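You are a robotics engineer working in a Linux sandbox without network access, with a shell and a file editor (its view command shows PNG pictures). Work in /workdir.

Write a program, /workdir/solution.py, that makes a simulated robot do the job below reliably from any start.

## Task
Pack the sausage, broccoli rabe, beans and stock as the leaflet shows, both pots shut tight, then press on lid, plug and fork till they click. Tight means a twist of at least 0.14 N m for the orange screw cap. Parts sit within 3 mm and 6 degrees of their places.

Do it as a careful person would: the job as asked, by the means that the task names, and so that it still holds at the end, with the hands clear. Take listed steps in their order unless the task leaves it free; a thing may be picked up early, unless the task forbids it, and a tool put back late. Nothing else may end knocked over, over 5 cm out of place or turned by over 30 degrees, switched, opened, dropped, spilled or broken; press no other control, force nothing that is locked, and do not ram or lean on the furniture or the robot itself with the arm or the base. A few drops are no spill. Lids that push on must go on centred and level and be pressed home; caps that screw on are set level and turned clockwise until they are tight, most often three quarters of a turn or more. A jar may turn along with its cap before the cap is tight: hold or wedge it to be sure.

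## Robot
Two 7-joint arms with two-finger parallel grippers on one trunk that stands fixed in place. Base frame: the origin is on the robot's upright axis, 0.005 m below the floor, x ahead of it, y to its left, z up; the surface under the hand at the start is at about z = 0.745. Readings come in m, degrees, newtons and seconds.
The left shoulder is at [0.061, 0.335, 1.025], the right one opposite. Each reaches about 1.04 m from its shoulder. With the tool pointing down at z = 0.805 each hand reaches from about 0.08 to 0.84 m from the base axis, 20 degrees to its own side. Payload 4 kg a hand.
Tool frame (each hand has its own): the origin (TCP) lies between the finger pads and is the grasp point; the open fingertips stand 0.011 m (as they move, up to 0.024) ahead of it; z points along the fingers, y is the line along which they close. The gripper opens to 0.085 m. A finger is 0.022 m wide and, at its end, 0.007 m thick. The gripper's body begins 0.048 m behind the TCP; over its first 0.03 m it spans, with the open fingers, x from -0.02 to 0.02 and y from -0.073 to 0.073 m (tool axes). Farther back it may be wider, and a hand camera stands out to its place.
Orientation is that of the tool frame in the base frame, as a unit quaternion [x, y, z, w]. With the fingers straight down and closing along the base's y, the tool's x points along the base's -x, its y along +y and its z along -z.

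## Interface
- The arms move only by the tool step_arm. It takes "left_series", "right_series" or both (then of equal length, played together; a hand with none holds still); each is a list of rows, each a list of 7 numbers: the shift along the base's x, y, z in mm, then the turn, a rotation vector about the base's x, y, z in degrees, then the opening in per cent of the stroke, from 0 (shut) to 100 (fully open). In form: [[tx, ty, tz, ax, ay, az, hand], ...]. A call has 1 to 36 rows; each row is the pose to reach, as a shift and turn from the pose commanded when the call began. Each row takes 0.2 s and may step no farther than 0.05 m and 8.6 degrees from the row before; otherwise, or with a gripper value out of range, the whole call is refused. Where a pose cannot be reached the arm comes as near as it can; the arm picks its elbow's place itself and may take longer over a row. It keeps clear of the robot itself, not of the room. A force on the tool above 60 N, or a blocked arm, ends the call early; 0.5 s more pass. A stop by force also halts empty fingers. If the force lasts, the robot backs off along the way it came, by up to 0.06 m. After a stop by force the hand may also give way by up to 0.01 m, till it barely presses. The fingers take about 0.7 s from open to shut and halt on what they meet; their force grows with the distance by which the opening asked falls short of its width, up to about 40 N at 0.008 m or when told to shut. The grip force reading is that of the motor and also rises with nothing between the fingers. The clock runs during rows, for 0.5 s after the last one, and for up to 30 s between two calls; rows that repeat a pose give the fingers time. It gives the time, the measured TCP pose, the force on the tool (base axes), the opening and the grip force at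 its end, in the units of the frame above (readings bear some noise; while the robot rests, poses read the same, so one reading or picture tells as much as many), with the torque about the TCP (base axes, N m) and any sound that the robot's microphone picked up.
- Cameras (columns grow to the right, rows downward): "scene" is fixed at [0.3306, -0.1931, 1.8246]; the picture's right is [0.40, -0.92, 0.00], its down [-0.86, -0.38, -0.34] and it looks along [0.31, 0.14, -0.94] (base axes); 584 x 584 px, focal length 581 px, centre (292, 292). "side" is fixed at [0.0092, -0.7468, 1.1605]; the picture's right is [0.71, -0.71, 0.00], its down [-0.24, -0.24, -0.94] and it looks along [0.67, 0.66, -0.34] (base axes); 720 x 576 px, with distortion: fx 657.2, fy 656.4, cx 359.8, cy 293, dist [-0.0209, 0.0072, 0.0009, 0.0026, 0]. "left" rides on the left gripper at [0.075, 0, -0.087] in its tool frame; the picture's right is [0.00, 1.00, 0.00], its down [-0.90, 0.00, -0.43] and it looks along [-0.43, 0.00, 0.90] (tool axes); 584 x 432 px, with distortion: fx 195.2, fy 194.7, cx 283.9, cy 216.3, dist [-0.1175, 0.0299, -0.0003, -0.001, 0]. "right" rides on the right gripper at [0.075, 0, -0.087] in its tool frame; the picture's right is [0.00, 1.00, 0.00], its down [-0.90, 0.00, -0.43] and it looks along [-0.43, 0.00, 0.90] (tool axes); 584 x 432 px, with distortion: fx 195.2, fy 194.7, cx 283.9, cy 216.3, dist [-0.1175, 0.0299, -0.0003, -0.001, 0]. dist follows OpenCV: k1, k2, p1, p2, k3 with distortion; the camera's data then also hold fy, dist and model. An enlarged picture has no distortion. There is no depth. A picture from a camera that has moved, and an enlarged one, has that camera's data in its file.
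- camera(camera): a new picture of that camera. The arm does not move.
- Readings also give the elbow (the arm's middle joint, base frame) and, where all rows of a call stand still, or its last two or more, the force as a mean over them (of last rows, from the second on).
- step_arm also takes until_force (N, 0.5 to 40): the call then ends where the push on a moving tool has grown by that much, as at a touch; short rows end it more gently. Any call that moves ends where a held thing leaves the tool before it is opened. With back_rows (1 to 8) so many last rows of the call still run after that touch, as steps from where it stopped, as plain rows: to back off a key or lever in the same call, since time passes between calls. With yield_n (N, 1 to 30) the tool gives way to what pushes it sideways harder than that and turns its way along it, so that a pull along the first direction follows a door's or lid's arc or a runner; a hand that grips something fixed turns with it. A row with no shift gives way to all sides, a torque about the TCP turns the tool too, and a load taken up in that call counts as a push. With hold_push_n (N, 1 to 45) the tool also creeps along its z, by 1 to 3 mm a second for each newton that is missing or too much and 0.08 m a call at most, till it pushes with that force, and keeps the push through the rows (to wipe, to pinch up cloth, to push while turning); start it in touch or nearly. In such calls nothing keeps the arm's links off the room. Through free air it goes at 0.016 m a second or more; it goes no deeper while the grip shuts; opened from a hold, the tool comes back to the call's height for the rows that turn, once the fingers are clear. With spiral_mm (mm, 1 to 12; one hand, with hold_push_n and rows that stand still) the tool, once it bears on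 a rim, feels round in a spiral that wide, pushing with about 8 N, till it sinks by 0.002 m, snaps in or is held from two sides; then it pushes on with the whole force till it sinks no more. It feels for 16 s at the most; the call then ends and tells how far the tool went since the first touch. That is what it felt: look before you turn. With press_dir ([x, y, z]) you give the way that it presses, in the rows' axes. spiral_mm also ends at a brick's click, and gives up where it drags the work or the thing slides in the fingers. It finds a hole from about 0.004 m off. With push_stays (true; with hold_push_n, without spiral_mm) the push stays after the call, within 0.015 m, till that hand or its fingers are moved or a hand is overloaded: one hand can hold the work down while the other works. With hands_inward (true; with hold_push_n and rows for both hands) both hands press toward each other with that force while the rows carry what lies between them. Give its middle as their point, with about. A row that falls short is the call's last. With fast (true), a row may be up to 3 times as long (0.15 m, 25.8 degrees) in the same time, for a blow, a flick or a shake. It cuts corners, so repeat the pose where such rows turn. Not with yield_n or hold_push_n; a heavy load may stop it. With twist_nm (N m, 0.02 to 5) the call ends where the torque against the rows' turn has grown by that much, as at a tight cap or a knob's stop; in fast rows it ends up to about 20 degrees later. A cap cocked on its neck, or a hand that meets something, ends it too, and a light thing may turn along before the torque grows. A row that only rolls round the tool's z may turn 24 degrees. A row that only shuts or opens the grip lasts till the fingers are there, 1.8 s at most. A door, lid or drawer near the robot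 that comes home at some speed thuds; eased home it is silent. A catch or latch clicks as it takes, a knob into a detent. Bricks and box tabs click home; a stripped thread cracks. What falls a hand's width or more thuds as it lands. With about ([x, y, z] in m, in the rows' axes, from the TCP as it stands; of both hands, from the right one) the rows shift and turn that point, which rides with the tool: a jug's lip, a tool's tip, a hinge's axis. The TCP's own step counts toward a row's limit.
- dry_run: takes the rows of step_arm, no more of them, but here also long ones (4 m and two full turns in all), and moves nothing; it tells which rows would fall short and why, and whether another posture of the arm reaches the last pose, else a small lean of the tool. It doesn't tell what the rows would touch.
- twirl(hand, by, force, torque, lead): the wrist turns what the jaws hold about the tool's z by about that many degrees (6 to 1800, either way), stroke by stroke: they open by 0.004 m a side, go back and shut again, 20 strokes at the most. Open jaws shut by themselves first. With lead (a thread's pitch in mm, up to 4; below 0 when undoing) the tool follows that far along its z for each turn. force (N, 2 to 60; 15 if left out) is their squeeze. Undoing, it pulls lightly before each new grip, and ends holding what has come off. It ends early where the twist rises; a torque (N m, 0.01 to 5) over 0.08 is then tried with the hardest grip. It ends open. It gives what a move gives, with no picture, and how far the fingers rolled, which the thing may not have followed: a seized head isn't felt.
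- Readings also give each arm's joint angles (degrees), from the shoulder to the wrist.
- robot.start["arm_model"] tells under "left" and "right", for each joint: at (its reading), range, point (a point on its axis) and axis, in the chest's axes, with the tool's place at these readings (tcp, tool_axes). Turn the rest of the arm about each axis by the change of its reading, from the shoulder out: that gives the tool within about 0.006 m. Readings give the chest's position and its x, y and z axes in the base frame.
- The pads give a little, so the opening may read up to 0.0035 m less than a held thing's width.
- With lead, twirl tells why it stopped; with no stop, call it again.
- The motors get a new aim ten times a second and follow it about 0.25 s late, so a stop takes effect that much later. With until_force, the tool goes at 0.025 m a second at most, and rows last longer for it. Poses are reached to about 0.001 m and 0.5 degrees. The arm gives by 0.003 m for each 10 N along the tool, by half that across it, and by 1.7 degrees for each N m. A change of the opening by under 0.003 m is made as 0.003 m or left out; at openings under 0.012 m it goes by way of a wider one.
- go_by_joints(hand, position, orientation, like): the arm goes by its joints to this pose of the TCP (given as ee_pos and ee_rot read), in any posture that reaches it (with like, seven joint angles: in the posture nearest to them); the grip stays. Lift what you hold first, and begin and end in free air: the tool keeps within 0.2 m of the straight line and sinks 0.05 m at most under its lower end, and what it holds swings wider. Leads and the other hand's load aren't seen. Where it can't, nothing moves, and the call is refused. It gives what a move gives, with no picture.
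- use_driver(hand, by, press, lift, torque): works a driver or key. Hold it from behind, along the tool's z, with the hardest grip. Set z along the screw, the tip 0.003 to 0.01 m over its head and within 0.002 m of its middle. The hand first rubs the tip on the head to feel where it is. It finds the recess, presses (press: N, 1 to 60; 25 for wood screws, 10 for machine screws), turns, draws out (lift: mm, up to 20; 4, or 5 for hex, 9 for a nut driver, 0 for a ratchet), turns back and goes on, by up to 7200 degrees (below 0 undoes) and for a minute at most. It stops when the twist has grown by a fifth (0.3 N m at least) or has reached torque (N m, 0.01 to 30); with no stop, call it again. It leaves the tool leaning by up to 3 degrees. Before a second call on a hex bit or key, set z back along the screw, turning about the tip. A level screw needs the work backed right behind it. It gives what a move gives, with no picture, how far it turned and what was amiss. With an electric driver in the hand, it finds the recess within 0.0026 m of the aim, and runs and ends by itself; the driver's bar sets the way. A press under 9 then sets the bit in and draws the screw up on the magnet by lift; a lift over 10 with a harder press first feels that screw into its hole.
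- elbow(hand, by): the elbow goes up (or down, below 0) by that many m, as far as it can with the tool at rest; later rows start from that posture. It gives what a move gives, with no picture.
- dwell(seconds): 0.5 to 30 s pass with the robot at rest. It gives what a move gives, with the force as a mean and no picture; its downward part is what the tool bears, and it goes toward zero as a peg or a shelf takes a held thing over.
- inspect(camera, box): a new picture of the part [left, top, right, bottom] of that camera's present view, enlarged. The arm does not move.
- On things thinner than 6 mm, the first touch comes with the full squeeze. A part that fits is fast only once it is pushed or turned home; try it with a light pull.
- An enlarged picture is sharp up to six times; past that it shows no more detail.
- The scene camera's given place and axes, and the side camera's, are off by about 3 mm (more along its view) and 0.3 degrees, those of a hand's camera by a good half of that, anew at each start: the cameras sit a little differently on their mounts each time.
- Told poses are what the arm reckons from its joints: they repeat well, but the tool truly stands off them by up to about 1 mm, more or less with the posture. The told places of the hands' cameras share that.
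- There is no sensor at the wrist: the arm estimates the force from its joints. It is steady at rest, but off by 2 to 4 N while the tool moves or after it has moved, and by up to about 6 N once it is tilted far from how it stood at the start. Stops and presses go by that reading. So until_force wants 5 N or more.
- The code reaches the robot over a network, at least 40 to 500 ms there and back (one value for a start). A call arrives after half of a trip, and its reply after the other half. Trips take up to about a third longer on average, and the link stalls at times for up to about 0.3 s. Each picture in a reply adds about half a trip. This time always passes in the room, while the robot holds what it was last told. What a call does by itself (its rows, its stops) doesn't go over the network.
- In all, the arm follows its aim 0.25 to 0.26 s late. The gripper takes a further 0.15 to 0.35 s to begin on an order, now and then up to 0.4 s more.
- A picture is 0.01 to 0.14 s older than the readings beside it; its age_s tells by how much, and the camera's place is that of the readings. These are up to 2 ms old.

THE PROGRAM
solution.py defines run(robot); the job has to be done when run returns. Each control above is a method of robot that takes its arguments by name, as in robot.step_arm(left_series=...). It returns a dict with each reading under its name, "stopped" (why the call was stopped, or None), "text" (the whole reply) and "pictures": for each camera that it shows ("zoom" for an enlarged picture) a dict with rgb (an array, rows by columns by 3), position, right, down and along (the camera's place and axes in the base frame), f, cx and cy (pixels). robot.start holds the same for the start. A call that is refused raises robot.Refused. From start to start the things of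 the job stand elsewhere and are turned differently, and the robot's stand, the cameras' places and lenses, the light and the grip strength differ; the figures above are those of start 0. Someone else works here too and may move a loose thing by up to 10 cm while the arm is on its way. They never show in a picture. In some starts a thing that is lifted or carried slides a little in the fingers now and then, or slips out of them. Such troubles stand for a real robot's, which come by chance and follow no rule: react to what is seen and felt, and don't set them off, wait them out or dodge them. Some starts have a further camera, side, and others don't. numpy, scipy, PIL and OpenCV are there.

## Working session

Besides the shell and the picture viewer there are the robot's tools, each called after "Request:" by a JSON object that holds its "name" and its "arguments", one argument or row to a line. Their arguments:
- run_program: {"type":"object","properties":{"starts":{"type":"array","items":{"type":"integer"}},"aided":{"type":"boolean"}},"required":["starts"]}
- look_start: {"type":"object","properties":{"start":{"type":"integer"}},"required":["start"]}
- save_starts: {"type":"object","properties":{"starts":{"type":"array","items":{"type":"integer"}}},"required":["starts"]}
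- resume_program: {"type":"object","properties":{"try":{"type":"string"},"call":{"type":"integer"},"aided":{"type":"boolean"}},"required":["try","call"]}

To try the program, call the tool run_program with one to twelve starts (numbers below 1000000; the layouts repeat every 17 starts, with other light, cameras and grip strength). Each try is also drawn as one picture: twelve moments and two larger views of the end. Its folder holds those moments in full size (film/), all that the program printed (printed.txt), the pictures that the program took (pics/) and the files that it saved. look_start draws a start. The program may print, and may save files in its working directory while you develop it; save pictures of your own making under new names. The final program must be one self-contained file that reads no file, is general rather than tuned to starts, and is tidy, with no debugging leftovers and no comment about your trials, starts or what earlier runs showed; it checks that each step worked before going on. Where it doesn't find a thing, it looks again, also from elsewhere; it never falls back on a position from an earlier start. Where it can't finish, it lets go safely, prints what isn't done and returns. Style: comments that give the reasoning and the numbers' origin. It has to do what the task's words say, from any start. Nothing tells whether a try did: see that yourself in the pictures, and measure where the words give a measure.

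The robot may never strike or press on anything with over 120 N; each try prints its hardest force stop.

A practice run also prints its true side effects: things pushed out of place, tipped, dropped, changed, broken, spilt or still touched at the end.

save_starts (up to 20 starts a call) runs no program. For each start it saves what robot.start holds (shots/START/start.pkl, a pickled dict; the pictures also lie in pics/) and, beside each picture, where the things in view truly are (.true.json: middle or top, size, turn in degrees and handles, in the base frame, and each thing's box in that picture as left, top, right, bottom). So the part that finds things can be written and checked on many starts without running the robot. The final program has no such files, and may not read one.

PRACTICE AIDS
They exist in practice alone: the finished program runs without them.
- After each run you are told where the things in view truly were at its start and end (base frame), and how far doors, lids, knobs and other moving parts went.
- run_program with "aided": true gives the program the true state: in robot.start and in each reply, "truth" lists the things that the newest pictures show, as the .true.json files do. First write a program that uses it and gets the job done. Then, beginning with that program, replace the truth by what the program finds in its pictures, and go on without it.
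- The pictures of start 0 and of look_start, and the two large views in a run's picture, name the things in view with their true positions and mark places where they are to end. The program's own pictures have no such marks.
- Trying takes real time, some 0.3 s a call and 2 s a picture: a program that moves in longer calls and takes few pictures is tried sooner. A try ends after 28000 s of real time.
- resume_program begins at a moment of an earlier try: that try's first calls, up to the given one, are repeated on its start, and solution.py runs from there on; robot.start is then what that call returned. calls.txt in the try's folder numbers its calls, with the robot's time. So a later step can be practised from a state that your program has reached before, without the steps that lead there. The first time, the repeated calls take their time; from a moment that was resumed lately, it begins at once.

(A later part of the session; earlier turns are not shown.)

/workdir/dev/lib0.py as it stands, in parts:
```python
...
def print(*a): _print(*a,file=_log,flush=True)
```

```bash
cd /workdir && ls && ls runs dev && cat dev/lib0.py
```

```text
dev
pics
runs
shots
solution.py
start0
tmp
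dev:
last.sh
lib0.py
meas.py
meas2.py
meas3.py
mont.py
tab.py

runs:
002_start0
003_start0
004_start6
005_start6
006_start2
006_start6
006_start8
007_start8
008_start8
009_start8
010_start8
011_start3
011_start9
import numpy as np, cv2, time, pickle
from scipy.spatial.transform import Rotation as Rot
def Rz(a): return Rot.from_euler('z',a,degrees=True).as_matrix()
def rot(v,a): return Rot.from_rotvec(np.array(v,float)/np.linalg.norm(v)*np.radians(a)).as_matrix()
def down(psi): return Rz(psi)@np.diag([1.,-1,-1])
class B:
    def __init__(s,robot):
        s.r=robot; s.last=robot.start; s.grip={h:min(100,s.last[h+'_finger_gap']/.085*100) for h in('left','right')}; s.truth=s.last.get('truth'); s.n=0; s.cmd={h:s.pose(h) for h in('left','right')}; s.log=[]
    def pose(s,h): return np.array(s.last[h+'_ee_pos'])*1000, Rot.from_quat(s.last[h+'_ee_rot']).as_matrix()
    def show(s,h,tag=''):
        r=s.last;p,R=s.pose(h)
        extra=[l for l in r["text"].split("\n") if not l.startswith(("left_","right_","chest","time_s")) and "joints allow" not in l]
        print(tag,h,'t',r['time_s'],'p',p.round(1),'psi %.1f tilt %.1f'%(np.degrees(np.arctan2(R[1,0],R[0,0])),np.degrees(np.arccos(min(1,-R[2,2])))),'F',r[h+'_wrist_force'],'M',r[h+'_moment'],'gap',r[h+'_finger_gap'],r[h+'_gripper_force'],'J',np.round(r[h+'_joint angles']).astype(int).tolist(),[e.split('; the commanded')[0] for e in extra] or '')
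    def rows(s,h,rows,**k):
        s.last=s.r.step_arm(**{h+'_series':[[float(x) for x in r] for r in rows]},**k); s.grip[h]=rows[-1][6]
        p,R=s.cmd[h];s.cmd[h]=(p+rows[-1][:3],Rot.from_rotvec(rows[-1][3:6],degrees=True).as_matrix()@R)
        if s.last['stopped'] or 'out of reach' in s.last['text'] or 'hold_push_n' in k: s.cmd[h]=s.pose(h)
        return s.last
    def move(s,h,p=None,R=None,g=None,step=40,rstep=8,turn=None,hold=0,**k):
        p0,R0=s.cmd[h]
        d=np.zeros(3) if p is None else np.array(p)-p0
        w=np.zeros(3) if R is None else Rot.from_matrix(R@R0.T).as_rotvec(degrees=True)
        if turn is not None: w=np.array([0,0,turn])
        n=int(max(1,np.ceil(np.linalg.norm(d)/step),np.ceil(np.linalg.norm(w)/rstep)))
        g=s.grip[h] if g is None else g/85*100
        return s.rows(h,[[*(d*min(i,n)/n),*(w*min(i,n)/n),g] for i in range(1,n+1+hold)],**k)
    def rel(s,h,d,**k): return s.move(h,s.cmd[h][0]+d,**k)
    def jaw(s,h,g,n=4): return s.rows(h,[[0,0,0,0,0,0,g/85*100]]*n)
    def zoom(s,cam,p,half,tag=''):
        if cam in('left','right'):
            t,R=s.pose(cam); c=t+R@[75,0,-87]; A=np.array([[0,1,0],[-.903,0,-.43],[-.43,0,.903]])@R.T; P=dict(f=195.2,cx=283.9,cy=216.3,dist=[-.1175,.03]);W,H=584,432
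        else:
            if not hasattr(s,cam): setattr(s,cam,s.r.camera(camera=cam)['pictures'][cam])
            P=getattr(s,cam); c=np.array(P['position'])*1000;A=np.array([P['right'],P['down'],P['along']]);H,W=P['rgb'].shape[:2]
        q=A@(np.array(p)-c);x=q[:2]/q[2];r2=x@x;k=P.get('dist',[0,0]);x=x*(1+k[0]*r2+k[1]*r2*r2)
        u,v=x*P['f']+[P['cx'],P['cy']];hh=half/q[2]*P['f'];hw=hh*W/H
        r=s.r.inspect(camera=cam,box=[int(max(0,u-hw)),int(max(0,v-hh)),int(min(W,u+hw)),int(min(H,v+hh))])
        s.log.append((tag,cam,dict(r['pictures']['zoom']),s.pose(cam) if cam in('left','right') else None,r.get('truth')))
        return r
    def save(s): pickle.dump(s.log,open('log.pkl','wb'))
    def look(s):
        s.truth=s.r.camera(camera='scene')['truth'];return s.truth
    def T(s,name): return [t for t in s.truth if name in t['name']]
    def C(s,name,i=0): return np.array(s.T(name)[i]['centre'])*1000
def tip(g): return 11+np.sqrt(57.5**2-(g/2-5.7)**2)-44
def boxfit(b,h):
    import sys;sys.path.insert(0,'/workdir/dev')
    t=b.T('supper')[0];c=np.array(t['centre'])*1000-[0,0,28];V=[]
    for a in(-45,45):
        go(b,h,c+[0,0,170],down(a));V.append(b.zoom(h,c+[0,0,50],150)['pictures']['zoom'])
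    def rim(p):
        a,bb,z=125.7,87.7,55.7
        return [seg([-118,-bb,z],[118,-bb,z],40),seg([a,-80,z],[a,80,z],30),seg([118,bb,z],[-118,bb,z],40),seg([-a,80,z],[-a,-80,z],30)]
    x=fit(V,rim,{},c,t['yaw'],lambda a:a.mean(2));return np.r_[x[:2],c[2]],x[3]
def near(a,ref=0,m=180): return (a-ref+m/2)%m-m/2+ref
def fine(b,h,p,R,**k): b.move(h,p,R,hold=2,step=15,**k);print('  fine',(b.pose(h)[0]-p).round(1),Rot.from_matrix(b.pose(h)[1]@R.T).as_rotvec(degrees=True).round(2))
def rel(b,c,yaw):
    for t in b.look():
        p=Rz(-yaw)@(np.array(t['centre'])*1000-c)
        if abs(p[0])<130 and abs(p[1])<95: print('   ',t['name'],p.round(1),round(near(t['yaw']-yaw,0,360),1),t['tilt'])
from scipy.optimize import least_squares
from scipy.ndimage import map_coordinates,gaussian_filter
def Rz(a): return Rot.from_euler('z',a,degrees=True).as_matrix()
def proj(P,X,cor=np.zeros(6)):
    A=np.array([P['right'],P['down'],P['along']]);q=(X-np.array(P['position'])*1000)@A.T
    q=(q-cor[:3])@Rot.from_rotvec(cor[3:],degrees=True).as_matrix()
    return q[...,:2]/q[...,2:]*P['f']+[P['cx']-.5,P['cy']-.5]
def ortho(P,c,yaw,z,xr,yr,s,cor=np.zeros(6),grid=10):
    xs=np.arange(xr[0],xr[1],1/s);ys=np.arange(yr[1],yr[0],-1/s)
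    X,Y=np.meshgrid(xs,ys);W=np.stack([X,Y,0*X+z],-1)@Rz(yaw).T+c
    uv=proj(P,W,cor).astype(np.float32)
    im=cv2.remap(P['rgb'],uv[...,0],uv[...,1],cv2.INTER_CUBIC)
    if grid:
        for x in range(int(np.ceil(xr[0]/grid))*grid,int(xr[1]),grid):
            for y in range(int(np.ceil(yr[0]/grid))*grid,int(yr[1]),grid):
                cv2.circle(im,(int((x-xr[0])*s),int((yr[1]-y)*s)),2 if x%50==0 and y%50==0 else 1,(255,0,0),-1)
    return im
def seg(a,b,n): 
    a=np.array(a,float);b=np.array(b,float);t=np.linspace(0,1,n)[:,None];return a+t*(b-a),np.tile((b-a)/np.linalg.norm(b-a),(n,1))
def circ(c,r,n,sg=1):
    a=np.linspace(0,2*np.pi,n,endpoint=False);return np.array(c)+r*np.stack([np.cos(a),np.sin(a),0*a],1),sg*np.stack([-np.sin(a),np.cos(a),0*a],1)
def fit(views,model,par,c,yaw,chan,fixed=(),rngs=(5,3,1.2,.8,.8),cor0=np.zeros(6),w=1):
    names=[k for k in par if k not in fixed];x=np.r_[c,yaw,cor0,[par[k] for k in names],np.zeros(3*len(views))]
    nn=len(names)
    def world(x,i):
        p=dict(par);p.update(zip(names,x[10:10+nn]));m=model(p);X=np.vstack([a for a,b in m]);T=np.vstack([b for a,b in m])
        return X@Rz(x[3]).T+x[:3]+x[10+nn+3*i:13+nn+3*i],T@Rz(x[3]).T
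    for rng in rngs:
        obs=[]
        for i,P in enumerate(views):
            g=gaussian_filter(chan(P['rgb'].astype(float)),.8);X,T=world(x,i);u=proj(P,X,x[4:10]);t=proj(P,X+T*.1,x[4:10])-u;t/=np.linalg.norm(t,axis=1)[:,None];n=np.stack([-t[:,1],t[:,0]],1)
            sc=P['f']/np.linalg.norm(X-np.array(P['position'])*1000,axis=1)
            s=np.linspace(-1,1,61)[None]*rng*sc[:,None];q=u[:,None]+s[...,None]*n[:,None]
            f=lambda q:map_coordinates(g,[q[...,1],q[...,0]],order=3,mode='nearest')
            d=f(q-n[:,None]*.7)-f(q+n[:,None]*.7);k=d.argmax(1);ok=(k>0)&(k<60)&(d.max(1)>3)&(u>5).all(1)&(u<[g.shape[1]-5,g.shape[0]-5]).all(1)&(map_coordinates(P['rgb'].mean(2),[u[:,1],u[:,0]],order=1)>40)
            obs.append((ok,q[np.arange(len(k)),k],n,sc))
        def res(x):
            r=[]
            for i,(P,(ok,q,n,sc)) in enumerate(zip(views,obs)):
                r.append((((proj(P,world(x,i)[0],x[4:10])-q)*n).sum(1)/sc)[ok])
            return np.r_[np.concatenate(r),w*(x[4:7]-cor0[:3])/2*.2,w*(x[7:10]-cor0[3:])/.2*.2,x[10+nn:]/.3*.4]
        o=least_squares(res,x,loss='soft_l1',f_scale=.15);x=o.x
    print('med res',np.median(abs(o.fun)),len(o.fun),'pose',x[:4].round(2),'cor',x[4:10].round(2));print(dict(zip(names,x[10:10+nn].round(2).tolist())));print(x[10+nn:].round(2))
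    return x
def Ry(a): return Rot.from_euler('y',a,degrees=True).as_matrix()
def ik(h,p,R):
    s=1 if h=='left' else -1;a,b=420.8,314.3
    d=np.array(p)-309.6*R[:,2]-[60,330*s,1024.7];r=min(np.linalg.norm(d),734);az=np.degrees(np.arctan2(d[1],d[0]))
    j4=180-np.degrees(np.arccos((a*a+b*b-r*r)/2/a/b));j2=np.degrees(np.arccos(d[2]/r)-np.arccos((a*a+r*r-b*b)/2/a/r))
    j5,j6,j7=Rot.from_matrix((Rz(az)@Ry(j2+j4)).T@R@Rz(180)).as_euler('ZYZ',degrees=True)
    return [-s*az,j2,0,j4,s*j5,j6,s*j7]
def go(b,h,p,R=None,g=None):
    if R is None:R=b.pose(h)[1]
    if g is not None:b.jaw(h,g)
    t=b.last['time_s'];q=ik(h,p,R);b.last=b.r.go_by_joints(hand=h,position=[x/1000 for x in p],orientation=Rot.from_matrix(R).as_quat().tolist(),like=[float(x) for x in q])
    b.cmd[h]=(np.array(p,float),R)
    if 0:print('  go',round(b.last['time_s']-t,1),(b.pose(h)[0]-p).round(1),(np.array(b.last[h+'_joint angles'])-q).round(0),b.last['stopped'] or '')

U=np.array([0,0,1.])
def pick(b,h,name,i,dz,w,g,psi=None,off=0):
    for k in range(3):
        t=b.T(name)[i];p=np.array(t['centre'])*1000+U*(tip(w)+dz)+Rz(t['yaw'])@[off,0,0];R=down(psi(t['yaw']) if callable(psi) else psi)
        go(b,h,p+U*60,R,g=w+14);b.move(h,p,R,step=15,hold=2);b.truth=[x for x in b.truth if name not in x['name']]+sorted([x for x in b.r.camera(camera=h)['truth'] if name in x['name']],key=lambda x:np.linalg.norm(np.subtract(x['centre'],t['centre'])));i=0
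        if b.T(name)[i]['centre']==t['centre']:break
        print('MOVED',name);b.rel(h,U*70)
    b.jaw(h,g);b.show(h,'grip '+name);b.rel(h,U*100,step=20);b.zoom(h,b.pose(h)[0]-U*20,40);return R
def put(b,h,q,R,f=6,over=5,up=20):
    go(b,h,q+U*90,R);fine(b,h,q+U*up,R);b.move(h,q-U*over,R,step=2,until_force=f);b.show(h,'down %.1f'%q[2])
_log=open('log.txt','w');_print=print
def print(*a): _print(*a,file=_log,flush=True)
```

View /workdir/start0/pics/000_scene.png

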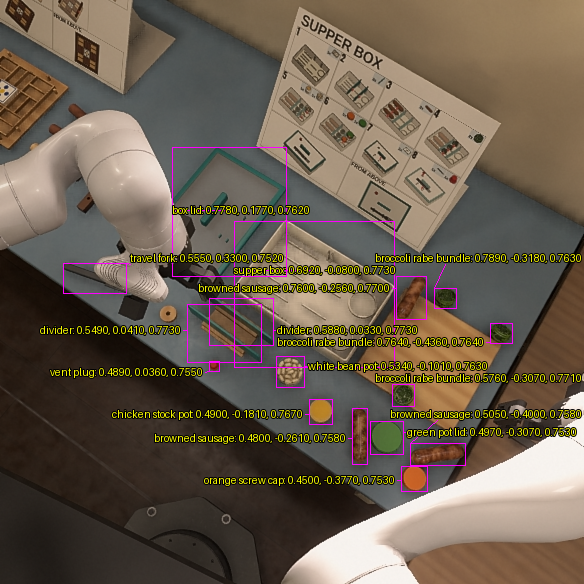

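```bash
cd /workdir && ls runs/011_start9/pics runs/002_start0/pics | head -60; cat dev/tab.py; cat dev/mont.py; cat solution.py | sed -n '/^def run/,$p'
```

```text
runs/002_start0/pics:
000_left.json
000_left.png
000_right.json
000_right.png
000_scene.json
000_scene.png
000_side.json
000_side.png
001_zoom.json
001_zoom.png
002_zoom.json
002_zoom.png
003_zoom.json
003_zoom.png
004_zoom.json
004_zoom.png
005_zoom.json
005_zoom.png
006_zoom.json
006_zoom.png
007_zoom.json
007_zoom.png
008_zoom.json
008_zoom.png
009_zoom.json
009_zoom.png
010_zoom.json
010_zoom.png
011_zoom.json
011_zoom.png
012_zoom.json
012_zoom.png
013_zoom.json
013_zoom.png
014_zoom.json
014_zoom.png

runs/011_start9/pics:
000_left.json
000_left.png
000_right.json
000_right.png
000_scene.json
000_scene.png
000_side.json
000_side.png
004_scene.json
004_scene.png
008_zoom.json
008_zoom.png
011_zoom.json
011_zoom.png
016_left.json
016_left.png
020_zoom.json
020_zoom.png
037_left.json
037_left.png
041_zoom.json
import json,glob,pickle,numpy as np,collections
T=collections.defaultdict(list)
for s in range(17):
    things={}
    for f in glob.glob(f'shots/{s}/pics/*.true.json'):
        for t in json.load(open(f))['things']:
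            things[(t['name'],tuple(t['centre']))]=t
    for t in things.values(): T[t['name']].append((s,t))
    st=pickle.load(open(f'shots/{s}/start.pkl','rb'))
    p=st['pictures']
    print(s,list(p),[ (k,p[k]['rgb'].shape[:2],round(p[k]['f'])) for k in p],np.round(p['scene']['position'],2),np.round(st['left_ee_pos'],2),np.round(st['right_ee_pos'],2),'dist' in p['scene'])
for n,l in T.items():
    print(n,set(tuple(t['size']) for s,t in l),len(l))
    if n in('browned sausage','broccoli rabe bundle'):
        print('  '+' '.join(f"{s}:{t['centre'][2]*1000-745:.0f}/{t['tilt']}" for s,t in l))
    elif n in ('supper box','box lid','travel fork','divider','vent plug'):
        print('  '+' '.join(f"{s}:({t['centre'][0]:.2f},{t['centre'][1]:.2f},{t['yaw']:.0f}"+(f",T{t['tilt']}" if t['tilt'] else '')+")" for s,t in (l[::2] if n=='divider' else l)))
    c=np.array([t['centre'] for s,t in l]);print('  range',c.min(0),c.max(0),'maxtilt',max(t['tilt'] for s,t in l))
import sys
from PIL import Image, ImageDraw
def mont(out, files, cols, w=None, label=True):
    ims=[Image.open(f).convert('RGB') if isinstance(f,str) else Image.fromarray(f) for f in files]
    if w: ims=[i.resize((w,int(i.height*w/i.width)),Image.LANCZOS) for i in ims]
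    W=max(i.width for i in ims);H=max(i.height for i in ims)
    rows=(len(ims)+cols-1)//cols
    m=Image.new('RGB',(W*cols,H*rows))
    d=ImageDraw.Draw(m)
    for k,i in enumerate(ims):
        m.paste(i,((k%cols)*W,(k//cols)*H))
        if label and isinstance(files[k],str): d.text(((k%cols)*W+2,(k//cols)*H+2),files[k].replace('runs/','').replace('pics/',''),fill=(255,255,0))
    m.save(out)
if __name__=='__main__':
    mont(sys.argv[1],sys.argv[4:],int(sys.argv[2]),int(sys.argv[3]) or None)
def run(robot):
    b=B(robot);k0=b.T('supper')[0]['yaw']
    b.move('left',[300,600,1000]);go(b,'right',[250,-650,1000],down(0));b.look()
    def push(f,n=6,**k): b.rows(h,[[0,0,0,0,0,0,b.grip[h]]]*n,hold_push_n=f,**k);b.show(h,'push%d'%f)
    def tr():
        T=robot.inspect(camera=h,box=[224,200,344,290])['truth'];print('    ',[(t['name'][:6],round(t['centre'][2]*1000-c[2]),t['yaw'],t['tilt']) for t in T if 'stock' in t['name'] or 'orange' in t['name']])
    def turn(a,s=8,**k):
        n=int(np.ceil(abs(a)/s));b.rows(h,[[0,0,0,0,0,a*i/n,b.grip[h]] for i in range(1,n+1)]+[[0,0,0,0,0,a,b.grip[h]]]*2,**k)
    if k0==-94:
        h='right';c,yaw=boxfit(b,h);Rb=Rz(yaw)
        pick(b,h,'bean',0,6,50,46,0);put(b,h,c+Rb@[89,40,22+6+tip(50)],down(near(yaw,50)),up=30);b.jaw(h,55);b.rel(h,U*100)
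        pick(b,h,'green',0,-2,57,53,0);put(b,h,c+Rb@[89,40,4+36+2-9.5+tip(57)],down(near(yaw,50)),up=25,f=12);push(15);b.jaw(h,61);b.rel(h,U*100)
        p=c+Rb@[89,40,47+24.5];go(b,h,p+U*50,g=0);b.move(h,p+U*10);b.move(h,p-U*8,step=1,until_force=6);b.show(h,'touch %.1f'%p[2])
        push(20);push(45);b.rel(h,U*100)
        pick(b,h,'stock',0,11,35,29,80);put(b,h,c+Rb@[89,-42,26+11+tip(35)],down(near(yaw,50)),up=30);b.jaw(h,45);b.rel(h,U*100)
        pick(b,h,'orange',0,-3,42,35,0);put(b,h,c+Rb@[89,-42,4+44+2-10.5+tip(42)],down(near(yaw,50)),up=25)
        push(6);tr();turn(-45,hold_push_n=6,twist_nm=.25);b.show(h,'turn');tr()
        for k,(f,tw) in enumerate(((6,.25),(6,.25),(20,.2),(20,.3),(40,.45),(45,.8))):
            b.jaw(h,46);b.show(h,'open') if k<1 else 0;turn(90);b.show(h,'back') if k<2 else 0
            b.cmd[h]=b.pose(h);b.move(h,c+Rb@[89,-42,45+tip(42)]);b.jaw(h,33);b.show(h,'shut')
            if f>6:push(f,push_stays=True)
            turn(-90,4,hold_push_n=f,twist_nm=tw);b.show(h,'turn');tr()
        b.jaw(h,46);b.rel(h,U*100);tr();go(b,'right',[250,-650,1000],down(0));rel(b,c,yaw)
        return
    h='left';go(b,'left',[350,450,1000],down(0));c,yaw=boxfit(b,h);Rb=Rz(yaw)
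    pick(b,h,'box lid',0,-1,14,0,near);put(b,h,c+Rb@[0,0,47+16+tip(14)],down(yaw),up=20,f=8)
    for f in(10,20,30,45):push(f)
    b.jaw(h,30);b.rel(h,U*100)
    pick(b,h,'plug',0,0,14,8,0);put(b,h,c+Rb@[-70,45,59.5+6.5+tip(14)],down(0),up=15)
    for f in(8,16,25,40):push(f)
    b.jaw(h,30);b.rel(h,U*100)
    pick(b,h,'fork',0,-3,14,0,lambda a:a,off=-10);put(b,h,c+Rb@[-10,-52,59.5+3.5+tip(14)],down(yaw),up=15)
    for f in(8,16,25,40):push(f)
    b.jaw(h,30);b.rel(h,U*100);b.zoom(h,c+U*60,120)
    go(b,'left',[250,650,1000],down(0));rel(b,c,yaw)
    robot.inspect(camera='scene',box=[250,95,350,175])
```

View /workdir/runs/002_start0/pics/006_zoom.png

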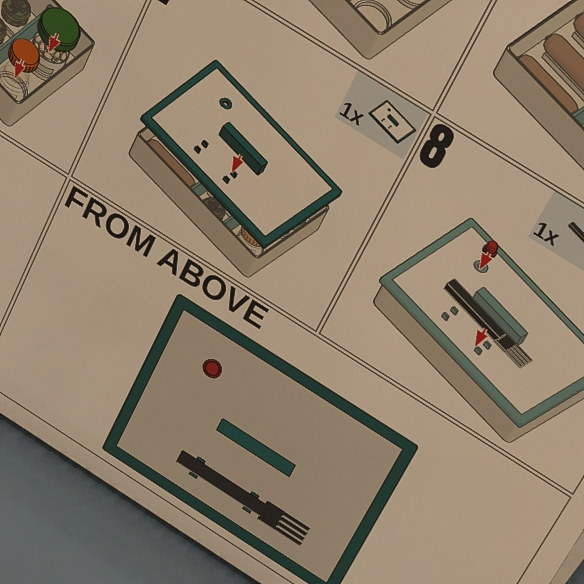

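```bash
cd /workdir && cat > tmp/h.py <<'E'
import cv2,numpy as np
im=cv2.imread('runs/002_start0/pics/006_zoom.png')
hsv=im.astype(float);teal=((hsv[...,1]-hsv[...,2])>12).astype(np.uint8)
n,lab,st,ce=cv2.connectedComponentsWithStats(teal)
k=lab[447,108];m=(lab==k).astype(np.uint8)
pts=np.argwhere(m)[:,::-1].astype(np.float32);hull=cv2.convexHull(pts)[:,0]
cs=max(cv2.findContours(m,cv2.RETR_EXTERNAL,cv2.CHAIN_APPROX_NONE)[0],key=len)[:,0].astype(float)
C=np.array([[181,293],[419,446],[337,596],[102,446.]])
L=[]
for i in range(4):
    a,b=C[i],C[(i+1)%4];t=(b-a)/np.linalg.norm(b-a);nn=np.array([-t[1],t[0]])
    s=(cs-a)@t;q=cs[(abs((cs-a)@nn)<4)&(s>10)&(s<np.linalg.norm(b-a)-25)&(cs[:,1]<580)]
    vx,vy,x0,y0=cv2.fitLine(q.astype(np.float32),cv2.DIST_L2,0,.01,.01).ravel();L.append(np.cross([x0,y0,1],[x0+vx,y0+vy,1]))
P=[np.cross(L[i-1],L[i]) for i in range(4)];P=np.float32([p[:2]/p[2] for p in P]);print(P)
s=3.5;D=np.float32([[-129.3,-91.3],[129.3,-91.3],[129.3,91.3],[-129.3,91.3]])*s+np.float32([140*s,100*s])
w=cv2.warpPerspective(im,cv2.getPerspectiveTransform(P,D),(int(280*s),int(200*s)),flags=cv2.INTER_CUBIC)
g=w.mean(2)
for y in(-52,-55,-49.5,-43,-61.5):
    r=g[int((100-y)*s)]<75;e=np.flatnonzero(np.diff(r.astype(int)));print(y,((e+.5)/s-140).round(1))
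r=g[:,int(130*s)]<75;e=np.flatnonzero(np.diff(r.astype(int)));print((100-(e+.5)/s).round(1))
cv2.imwrite('tmp/a.png',w)
E
python3 tmp/h.py
```

```text
[[178.77472  295.05844 ]
 [416.06076  446.41785 ]
 [331.0895   595.7297  ]
 [103.600044 447.96085 ]]
-52 [-131.3 -119.6  -61.6   52.4  118.7  130.7]
-55 [-131.3 -119.6  -61.6   80.4  118.7  130.7]
-49.5 [-131.3 -119.6  -61.6   79.9  118.7  130.7]
-43 [-131.3 -119.6  -45.3  -36.4   15.6   24.1   32.1   80.1  118.7  130.7]
-61.5 [-131.3 -119.6  -45.3  -36.4   15.3   24.1   32.1   80.1  118.7  130.7]
[ 93.3  81.3   7.3  -7.6 -45.3 -59.6 -81.3 -93.3]
```

View /workdir/tmp/a.png

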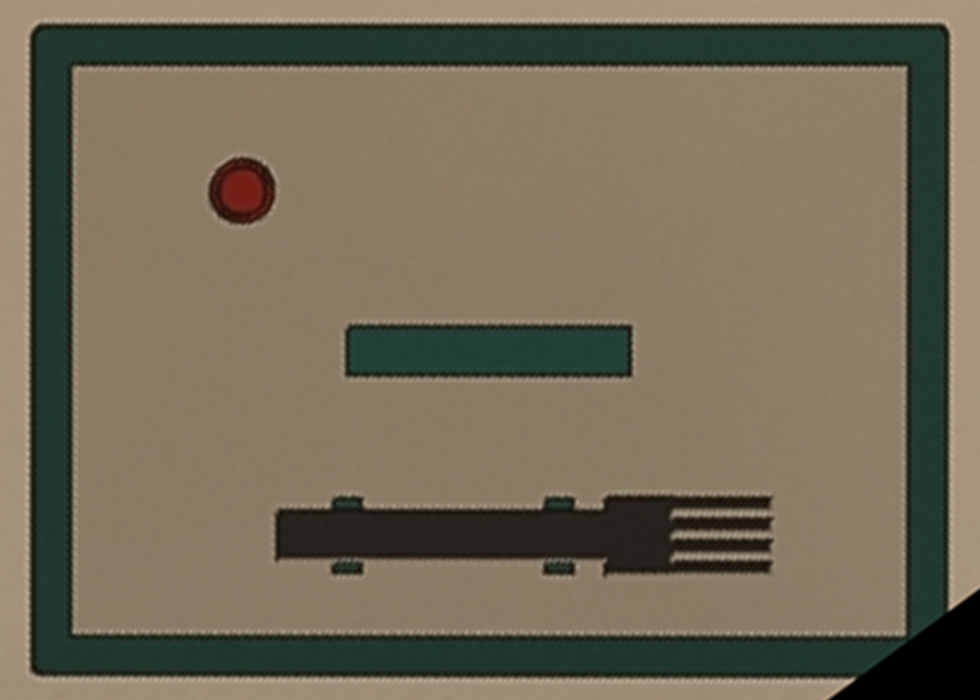

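```bash
cd /workdir && cat > dev/truths.py <<'E'
import json,glob,numpy as np
def things(s):
    T={}
    for f in glob.glob(f'/workdir/shots/{s}/pics/*.true.json'):
        for t in json.load(open(f))['things']: T[(t['name'],tuple(t['centre']))]=t
    return list(T.values())
E
cat > tmp/r.py <<'E'
import sys;sys.path.insert(0,'dev')
from truths import *
from scipy.spatial.transform import Rotation as Rot
S={'L':np.array([60,330]),'R':np.array([60,-330])}
def d(p): return '%d/%d'%tuple(np.linalg.norm(p[:2]-S[h])/10+.5 for h in 'LR')
print(set(t['name'] for s in range(17) for t in things(s)))
for s in range(17):
    T=things(s);b=[t for t in T if 'supper' in t['name']][0];c=np.array(b['centre'])*1000;R=Rot.from_euler('z',b['yaw'],degrees=True).as_matrix()
    f=lambda L:max((c+R@[*q,0] for q in L),key=lambda p:p[0])
    print(s,'box',c[:2].astype(int),b['yaw'],'saus',d(f([(-70,54),(-70,-54)])),'bund',d(f([(19,54),(19,-54)])),'bean',d(f([(89,40)])),'stock',d(f([(89,-42)])),'mid',d(c),'fork',d(f([(-10,-52)])))
    print('     ',' '.join(t['name'].split()[-1][:4]+':'+d(np.array(t['centre'])*1000)+('@%d'%t['yaw'] if t['name'] in('box lid','travel fork') else '') for t in sorted(T,key=lambda t:t['name']) if 'supper' not in t['name']))
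E
python3 tmp/r.py; python3 dev/mont.py tmp/a.png 4 400 shots/{1,4,10,14,15,2,7,12}/pics/000_scene.png
```

```text
{'divider', 'travel fork', 'browned sausage', 'orange screw cap', 'box lid', 'white bean pot', 'green pot lid', 'vent plug', 'supper box', 'chicken stock pot', 'broccoli rabe bundle'}
0 box [692 -80] -100.0 saus 78/76 bund 81/72 bean 83/67 stock 76/60 mid 75/68 fork 70/64
      lid:73/88@-10 bund:98/73 bund:82/52 bund:104/71 saus:85/45 saus:73/43 saus:91/70 pot:67/46 divi:57/61 divi:61/64 lid:77/44 cap:81/39 fork:50/83@-86 plug:52/56 pot:64/53
1 box [746  83] -91.0 saus 76/88 bund 79/84 bean 80/79 stock 72/72 mid 73/80 fork 68/76
      lid:64/92@-2 bund:73/56 bund:78/71 bund:82/68 saus:84/60 saus:79/51 saus:101/79 pot:65/56 divi:52/66 divi:56/69 lid:73/51 cap:64/48 fork:45/85@-87 plug:41/73 pot:55/55
2 box [558 132] -83.0 saus 56/76 bund 59/71 bean 62/67 stock 55/60 mid 54/68 fork 49/64
      lid:44/84@14 bund:79/58 bund:71/35 bund:58/48 saus:67/56 saus:71/65 saus:82/73 pot:48/49 divi:36/57 divi:39/60 lid:60/39 cap:68/38 fork:24/78@116 plug:26/70 pot:49/38
3 box [607   2] -94.0 saus 66/72 bund 69/67 bean 72/63 stock 65/56 mid 64/64 fork 59/60
      lid:50/79@89 bund:63/37 bund:90/65 bund:75/43 saus:76/35 saus:71/50 saus:81/57 pot:59/46 divi:46/52 divi:49/54 lid:59/33 cap:79/34 fork:33/69@80 plug:32/78 pot:52/37
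4 box [741 306] 104.0 saus 75/95 bund 73/99 bean 62/95 stock 70/101 mid 68/93 fork 73/97
      lid:62/108@105 bund:95/94 bund:90/87 bund:67/65 saus:66/73 saus:58/58 saus:73/87 pot:69/55 divi:44/78 divi:48/81 lid:73/63 cap:50/70 fork:42/92@15 plug:42/96 pot:58/75
5 box [711 108] -82.0 saus 71/86 bund 74/83 bean 77/79 stock 70/71 mid 69/78 fork 64/74
      lid:58/93@180 bund:62/48 bund:83/51 bund:75/57 saus:90/69 saus:102/86 saus:83/73 pot:76/49 divi:53/63 divi:57/66 lid:70/59 cap:82/59 fork:41/79@-87 plug:35/80 pot:44/61
6 box [573 218] -70.0 saus 54/83 bund 58/79 bean 61/75 stock 55/68 mid 53/75 fork 48/71
      lid:42/90@18 bund:62/48 bund:52/41 bund:76/57 saus:70/48 saus:68/57 saus:81/75 pot:46/47 divi:34/61 divi:37/64 lid:58/36 cap:69/43 fork:23/77@105 plug:24/62 pot:46/56
7 box [664  83] -96.0 saus 69/82 bund 71/76 bean 72/71 stock 64/64 mid 65/73 fork 60/70
      lid:60/89@-6 bund:82/61 bund:68/31 bund:94/73 saus:70/52 saus:74/61 saus:86/67 pot:59/37 divi:48/58 divi:51/61 lid:64/44 cap:73/33 fork:52/94@1 plug:47/49 pot:57/49
8 box [600 -17] -94.0 saus 66/71 bund 70/66 bean 72/61 stock 66/54 mid 64/62 fork 59/59
      lid:58/85@8 bund:72/41 bund:98/69 bund:91/59 saus:85/62 saus:79/54 saus:66/30 pot:41/47 divi:47/50 divi:50/54 lid:80/38 cap:77/29 fork:37/71@-94 plug:47/64 pot:60/42
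9 box [579 136] -85.0 saus 58/78 bund 61/73 bean 63/68 stock 56/61 mid 55/70 fork 50/66
      lid:49/87@8 bund:53/39 bund:69/36 bund:73/68 saus:63/48 saus:80/54 saus:86/70 pot:41/44 divi:33/60 divi:37/62 lid:58/38 cap:48/41 fork:29/80@-76 plug:31/54 pot:46/52
10 box [772   5] 86.0 saus 86/80 bund 83/84 bean 72/80 stock 80/87 mid 78/79 fork 83/83
      lid:81/101@-14 bund:83/56 bund:94/67 bund:100/69 saus:64/45 saus:85/64 saus:93/73 pot:71/40 divi:55/67 divi:59/69 lid:56/54 cap:75/50 fork:60/90@147 plug:51/59 pot:65/58
11 box [677 146] -80.0 saus 67/86 bund 70/82 bean 72/78 stock 65/70 mid 64/78 fork 59/74
      lid:57/95@-70 bund:79/54 bund:80/63 bund:74/45 saus:76/68 saus:65/55 saus:95/84 pot:60/45 divi:46/63 divi:50/65 lid:69/52 cap:75/50 fork:37/84@-84 plug:44/55 pot:58/54
12 box [614 155] -79.0 saus 60/82 bund 64/77 bean 66/73 stock 59/66 mid 58/74 fork 53/70
      lid:50/92@-2 bund:71/41 bund:81/60 bund:90/75 saus:62/37 saus:77/73 saus:62/61 pot:43/47 divi:39/61 divi:43/64 lid:63/42 cap:53/41 fork:32/83@-80 plug:31/62 pot:55/50
13 box [725 134] -79.0 saus 71/89 bund 75/85 bean 77/82 stock 70/74 mid 69/81 fork 64/77
      lid:58/90@11 bund:81/49 bund:91/76 bund:95/86 saus:85/58 saus:97/75 saus:70/61 pot:63/52 divi:52/66 divi:55/69 lid:72/51 cap:62/62 fork:52/96@-157 plug:40/85 pot:56/54
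14 box [ 741 -133] -115.0 saus 87/80 bund 88/74 bean 88/69 stock 80/62 mid 82/71 fork 77/68
      lid:75/87@-10 bund:88/47 bund:87/38 bund:114/76 saus:103/73 saus:80/46 saus:102/63 pot:63/47 divi:62/58 divi:66/61 lid:83/44 cap:82/36 fork:57/83@-118 plug:57/55 pot:72/50
15 box [650 124] 81.0 saus 69/74 bund 68/80 bean 58/79 stock 66/84 mid 62/74 fork 68/77
      lid:58/95@-176 bund:66/36 bund:93/72 bund:83/69 saus:65/49 saus:73/59 saus:78/70 pot:74/44 divi:43/58 divi:46/62 lid:63/44 cap:52/42 fork:42/89@-88 plug:41/77 pot:55/49
16 box [653 156] -61.0 saus 61/83 bund 67/82 bean 71/80 stock 66/71 mid 62/77 fork 58/72
      lid:52/93@17 bund:70/54 bund:80/63 bund:90/83 saus:88/67 saus:73/69 saus:79/78 pot:45/53 divi:45/61 divi:48/64 lid:65/45 cap:78/52 fork:33/88@-71 plug:36/63 pot:58/55
```

View /workdir/tmp/a.png

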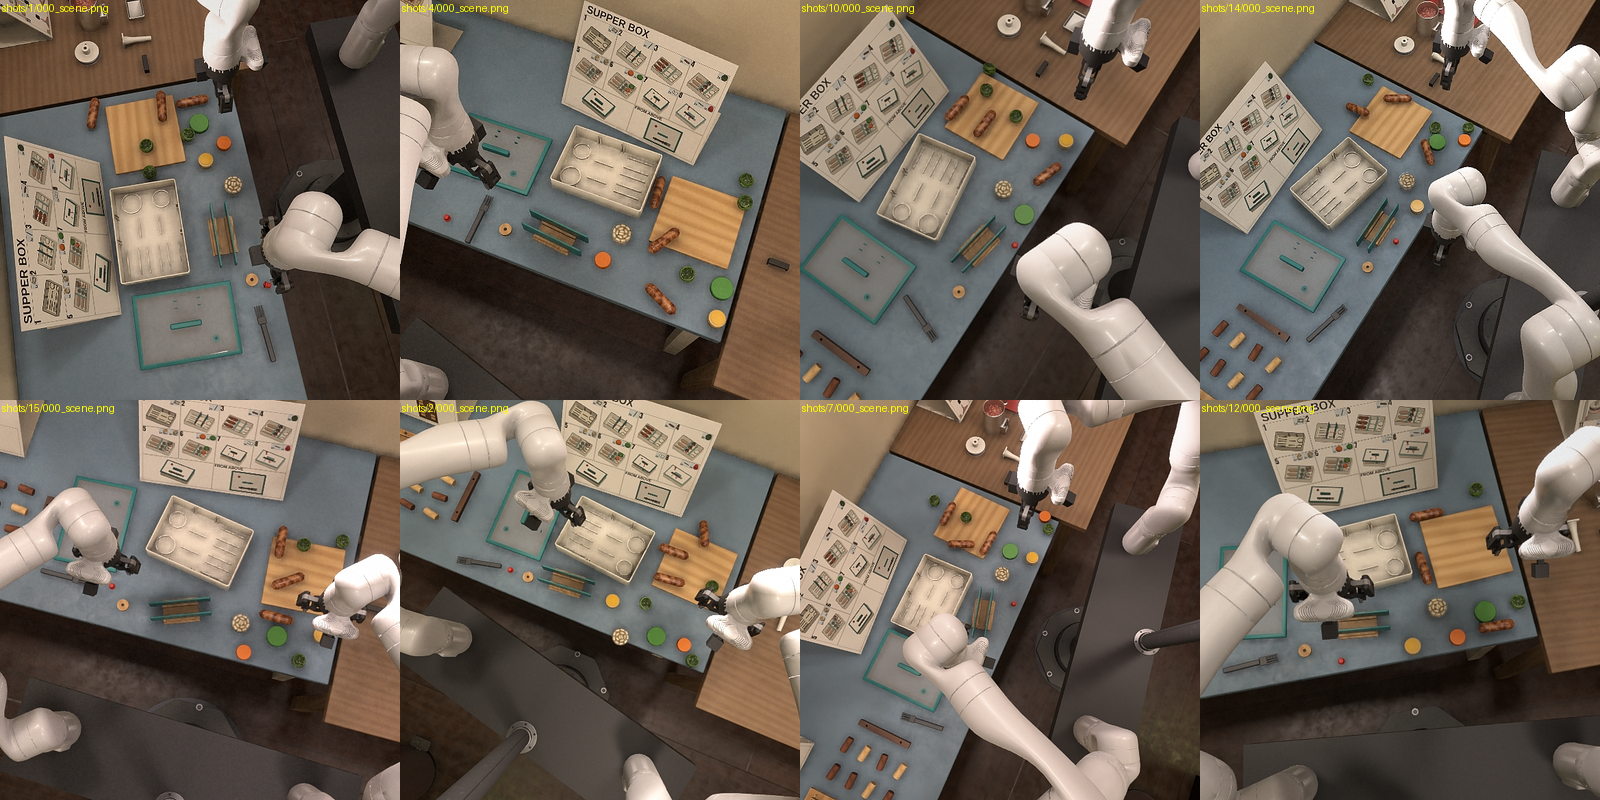

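```bash
cd /workdir && python3 dev/mont.py tmp/a.png 5 380 $(ls runs/007_start8/pics/*zoom.png | head -14) $(ls runs/011_start9/pics/*zoom.png | sed -n 3,6p) $(ls runs/006_start2/pics/*zoom.png | head -2)
```

```text
(no output)
```

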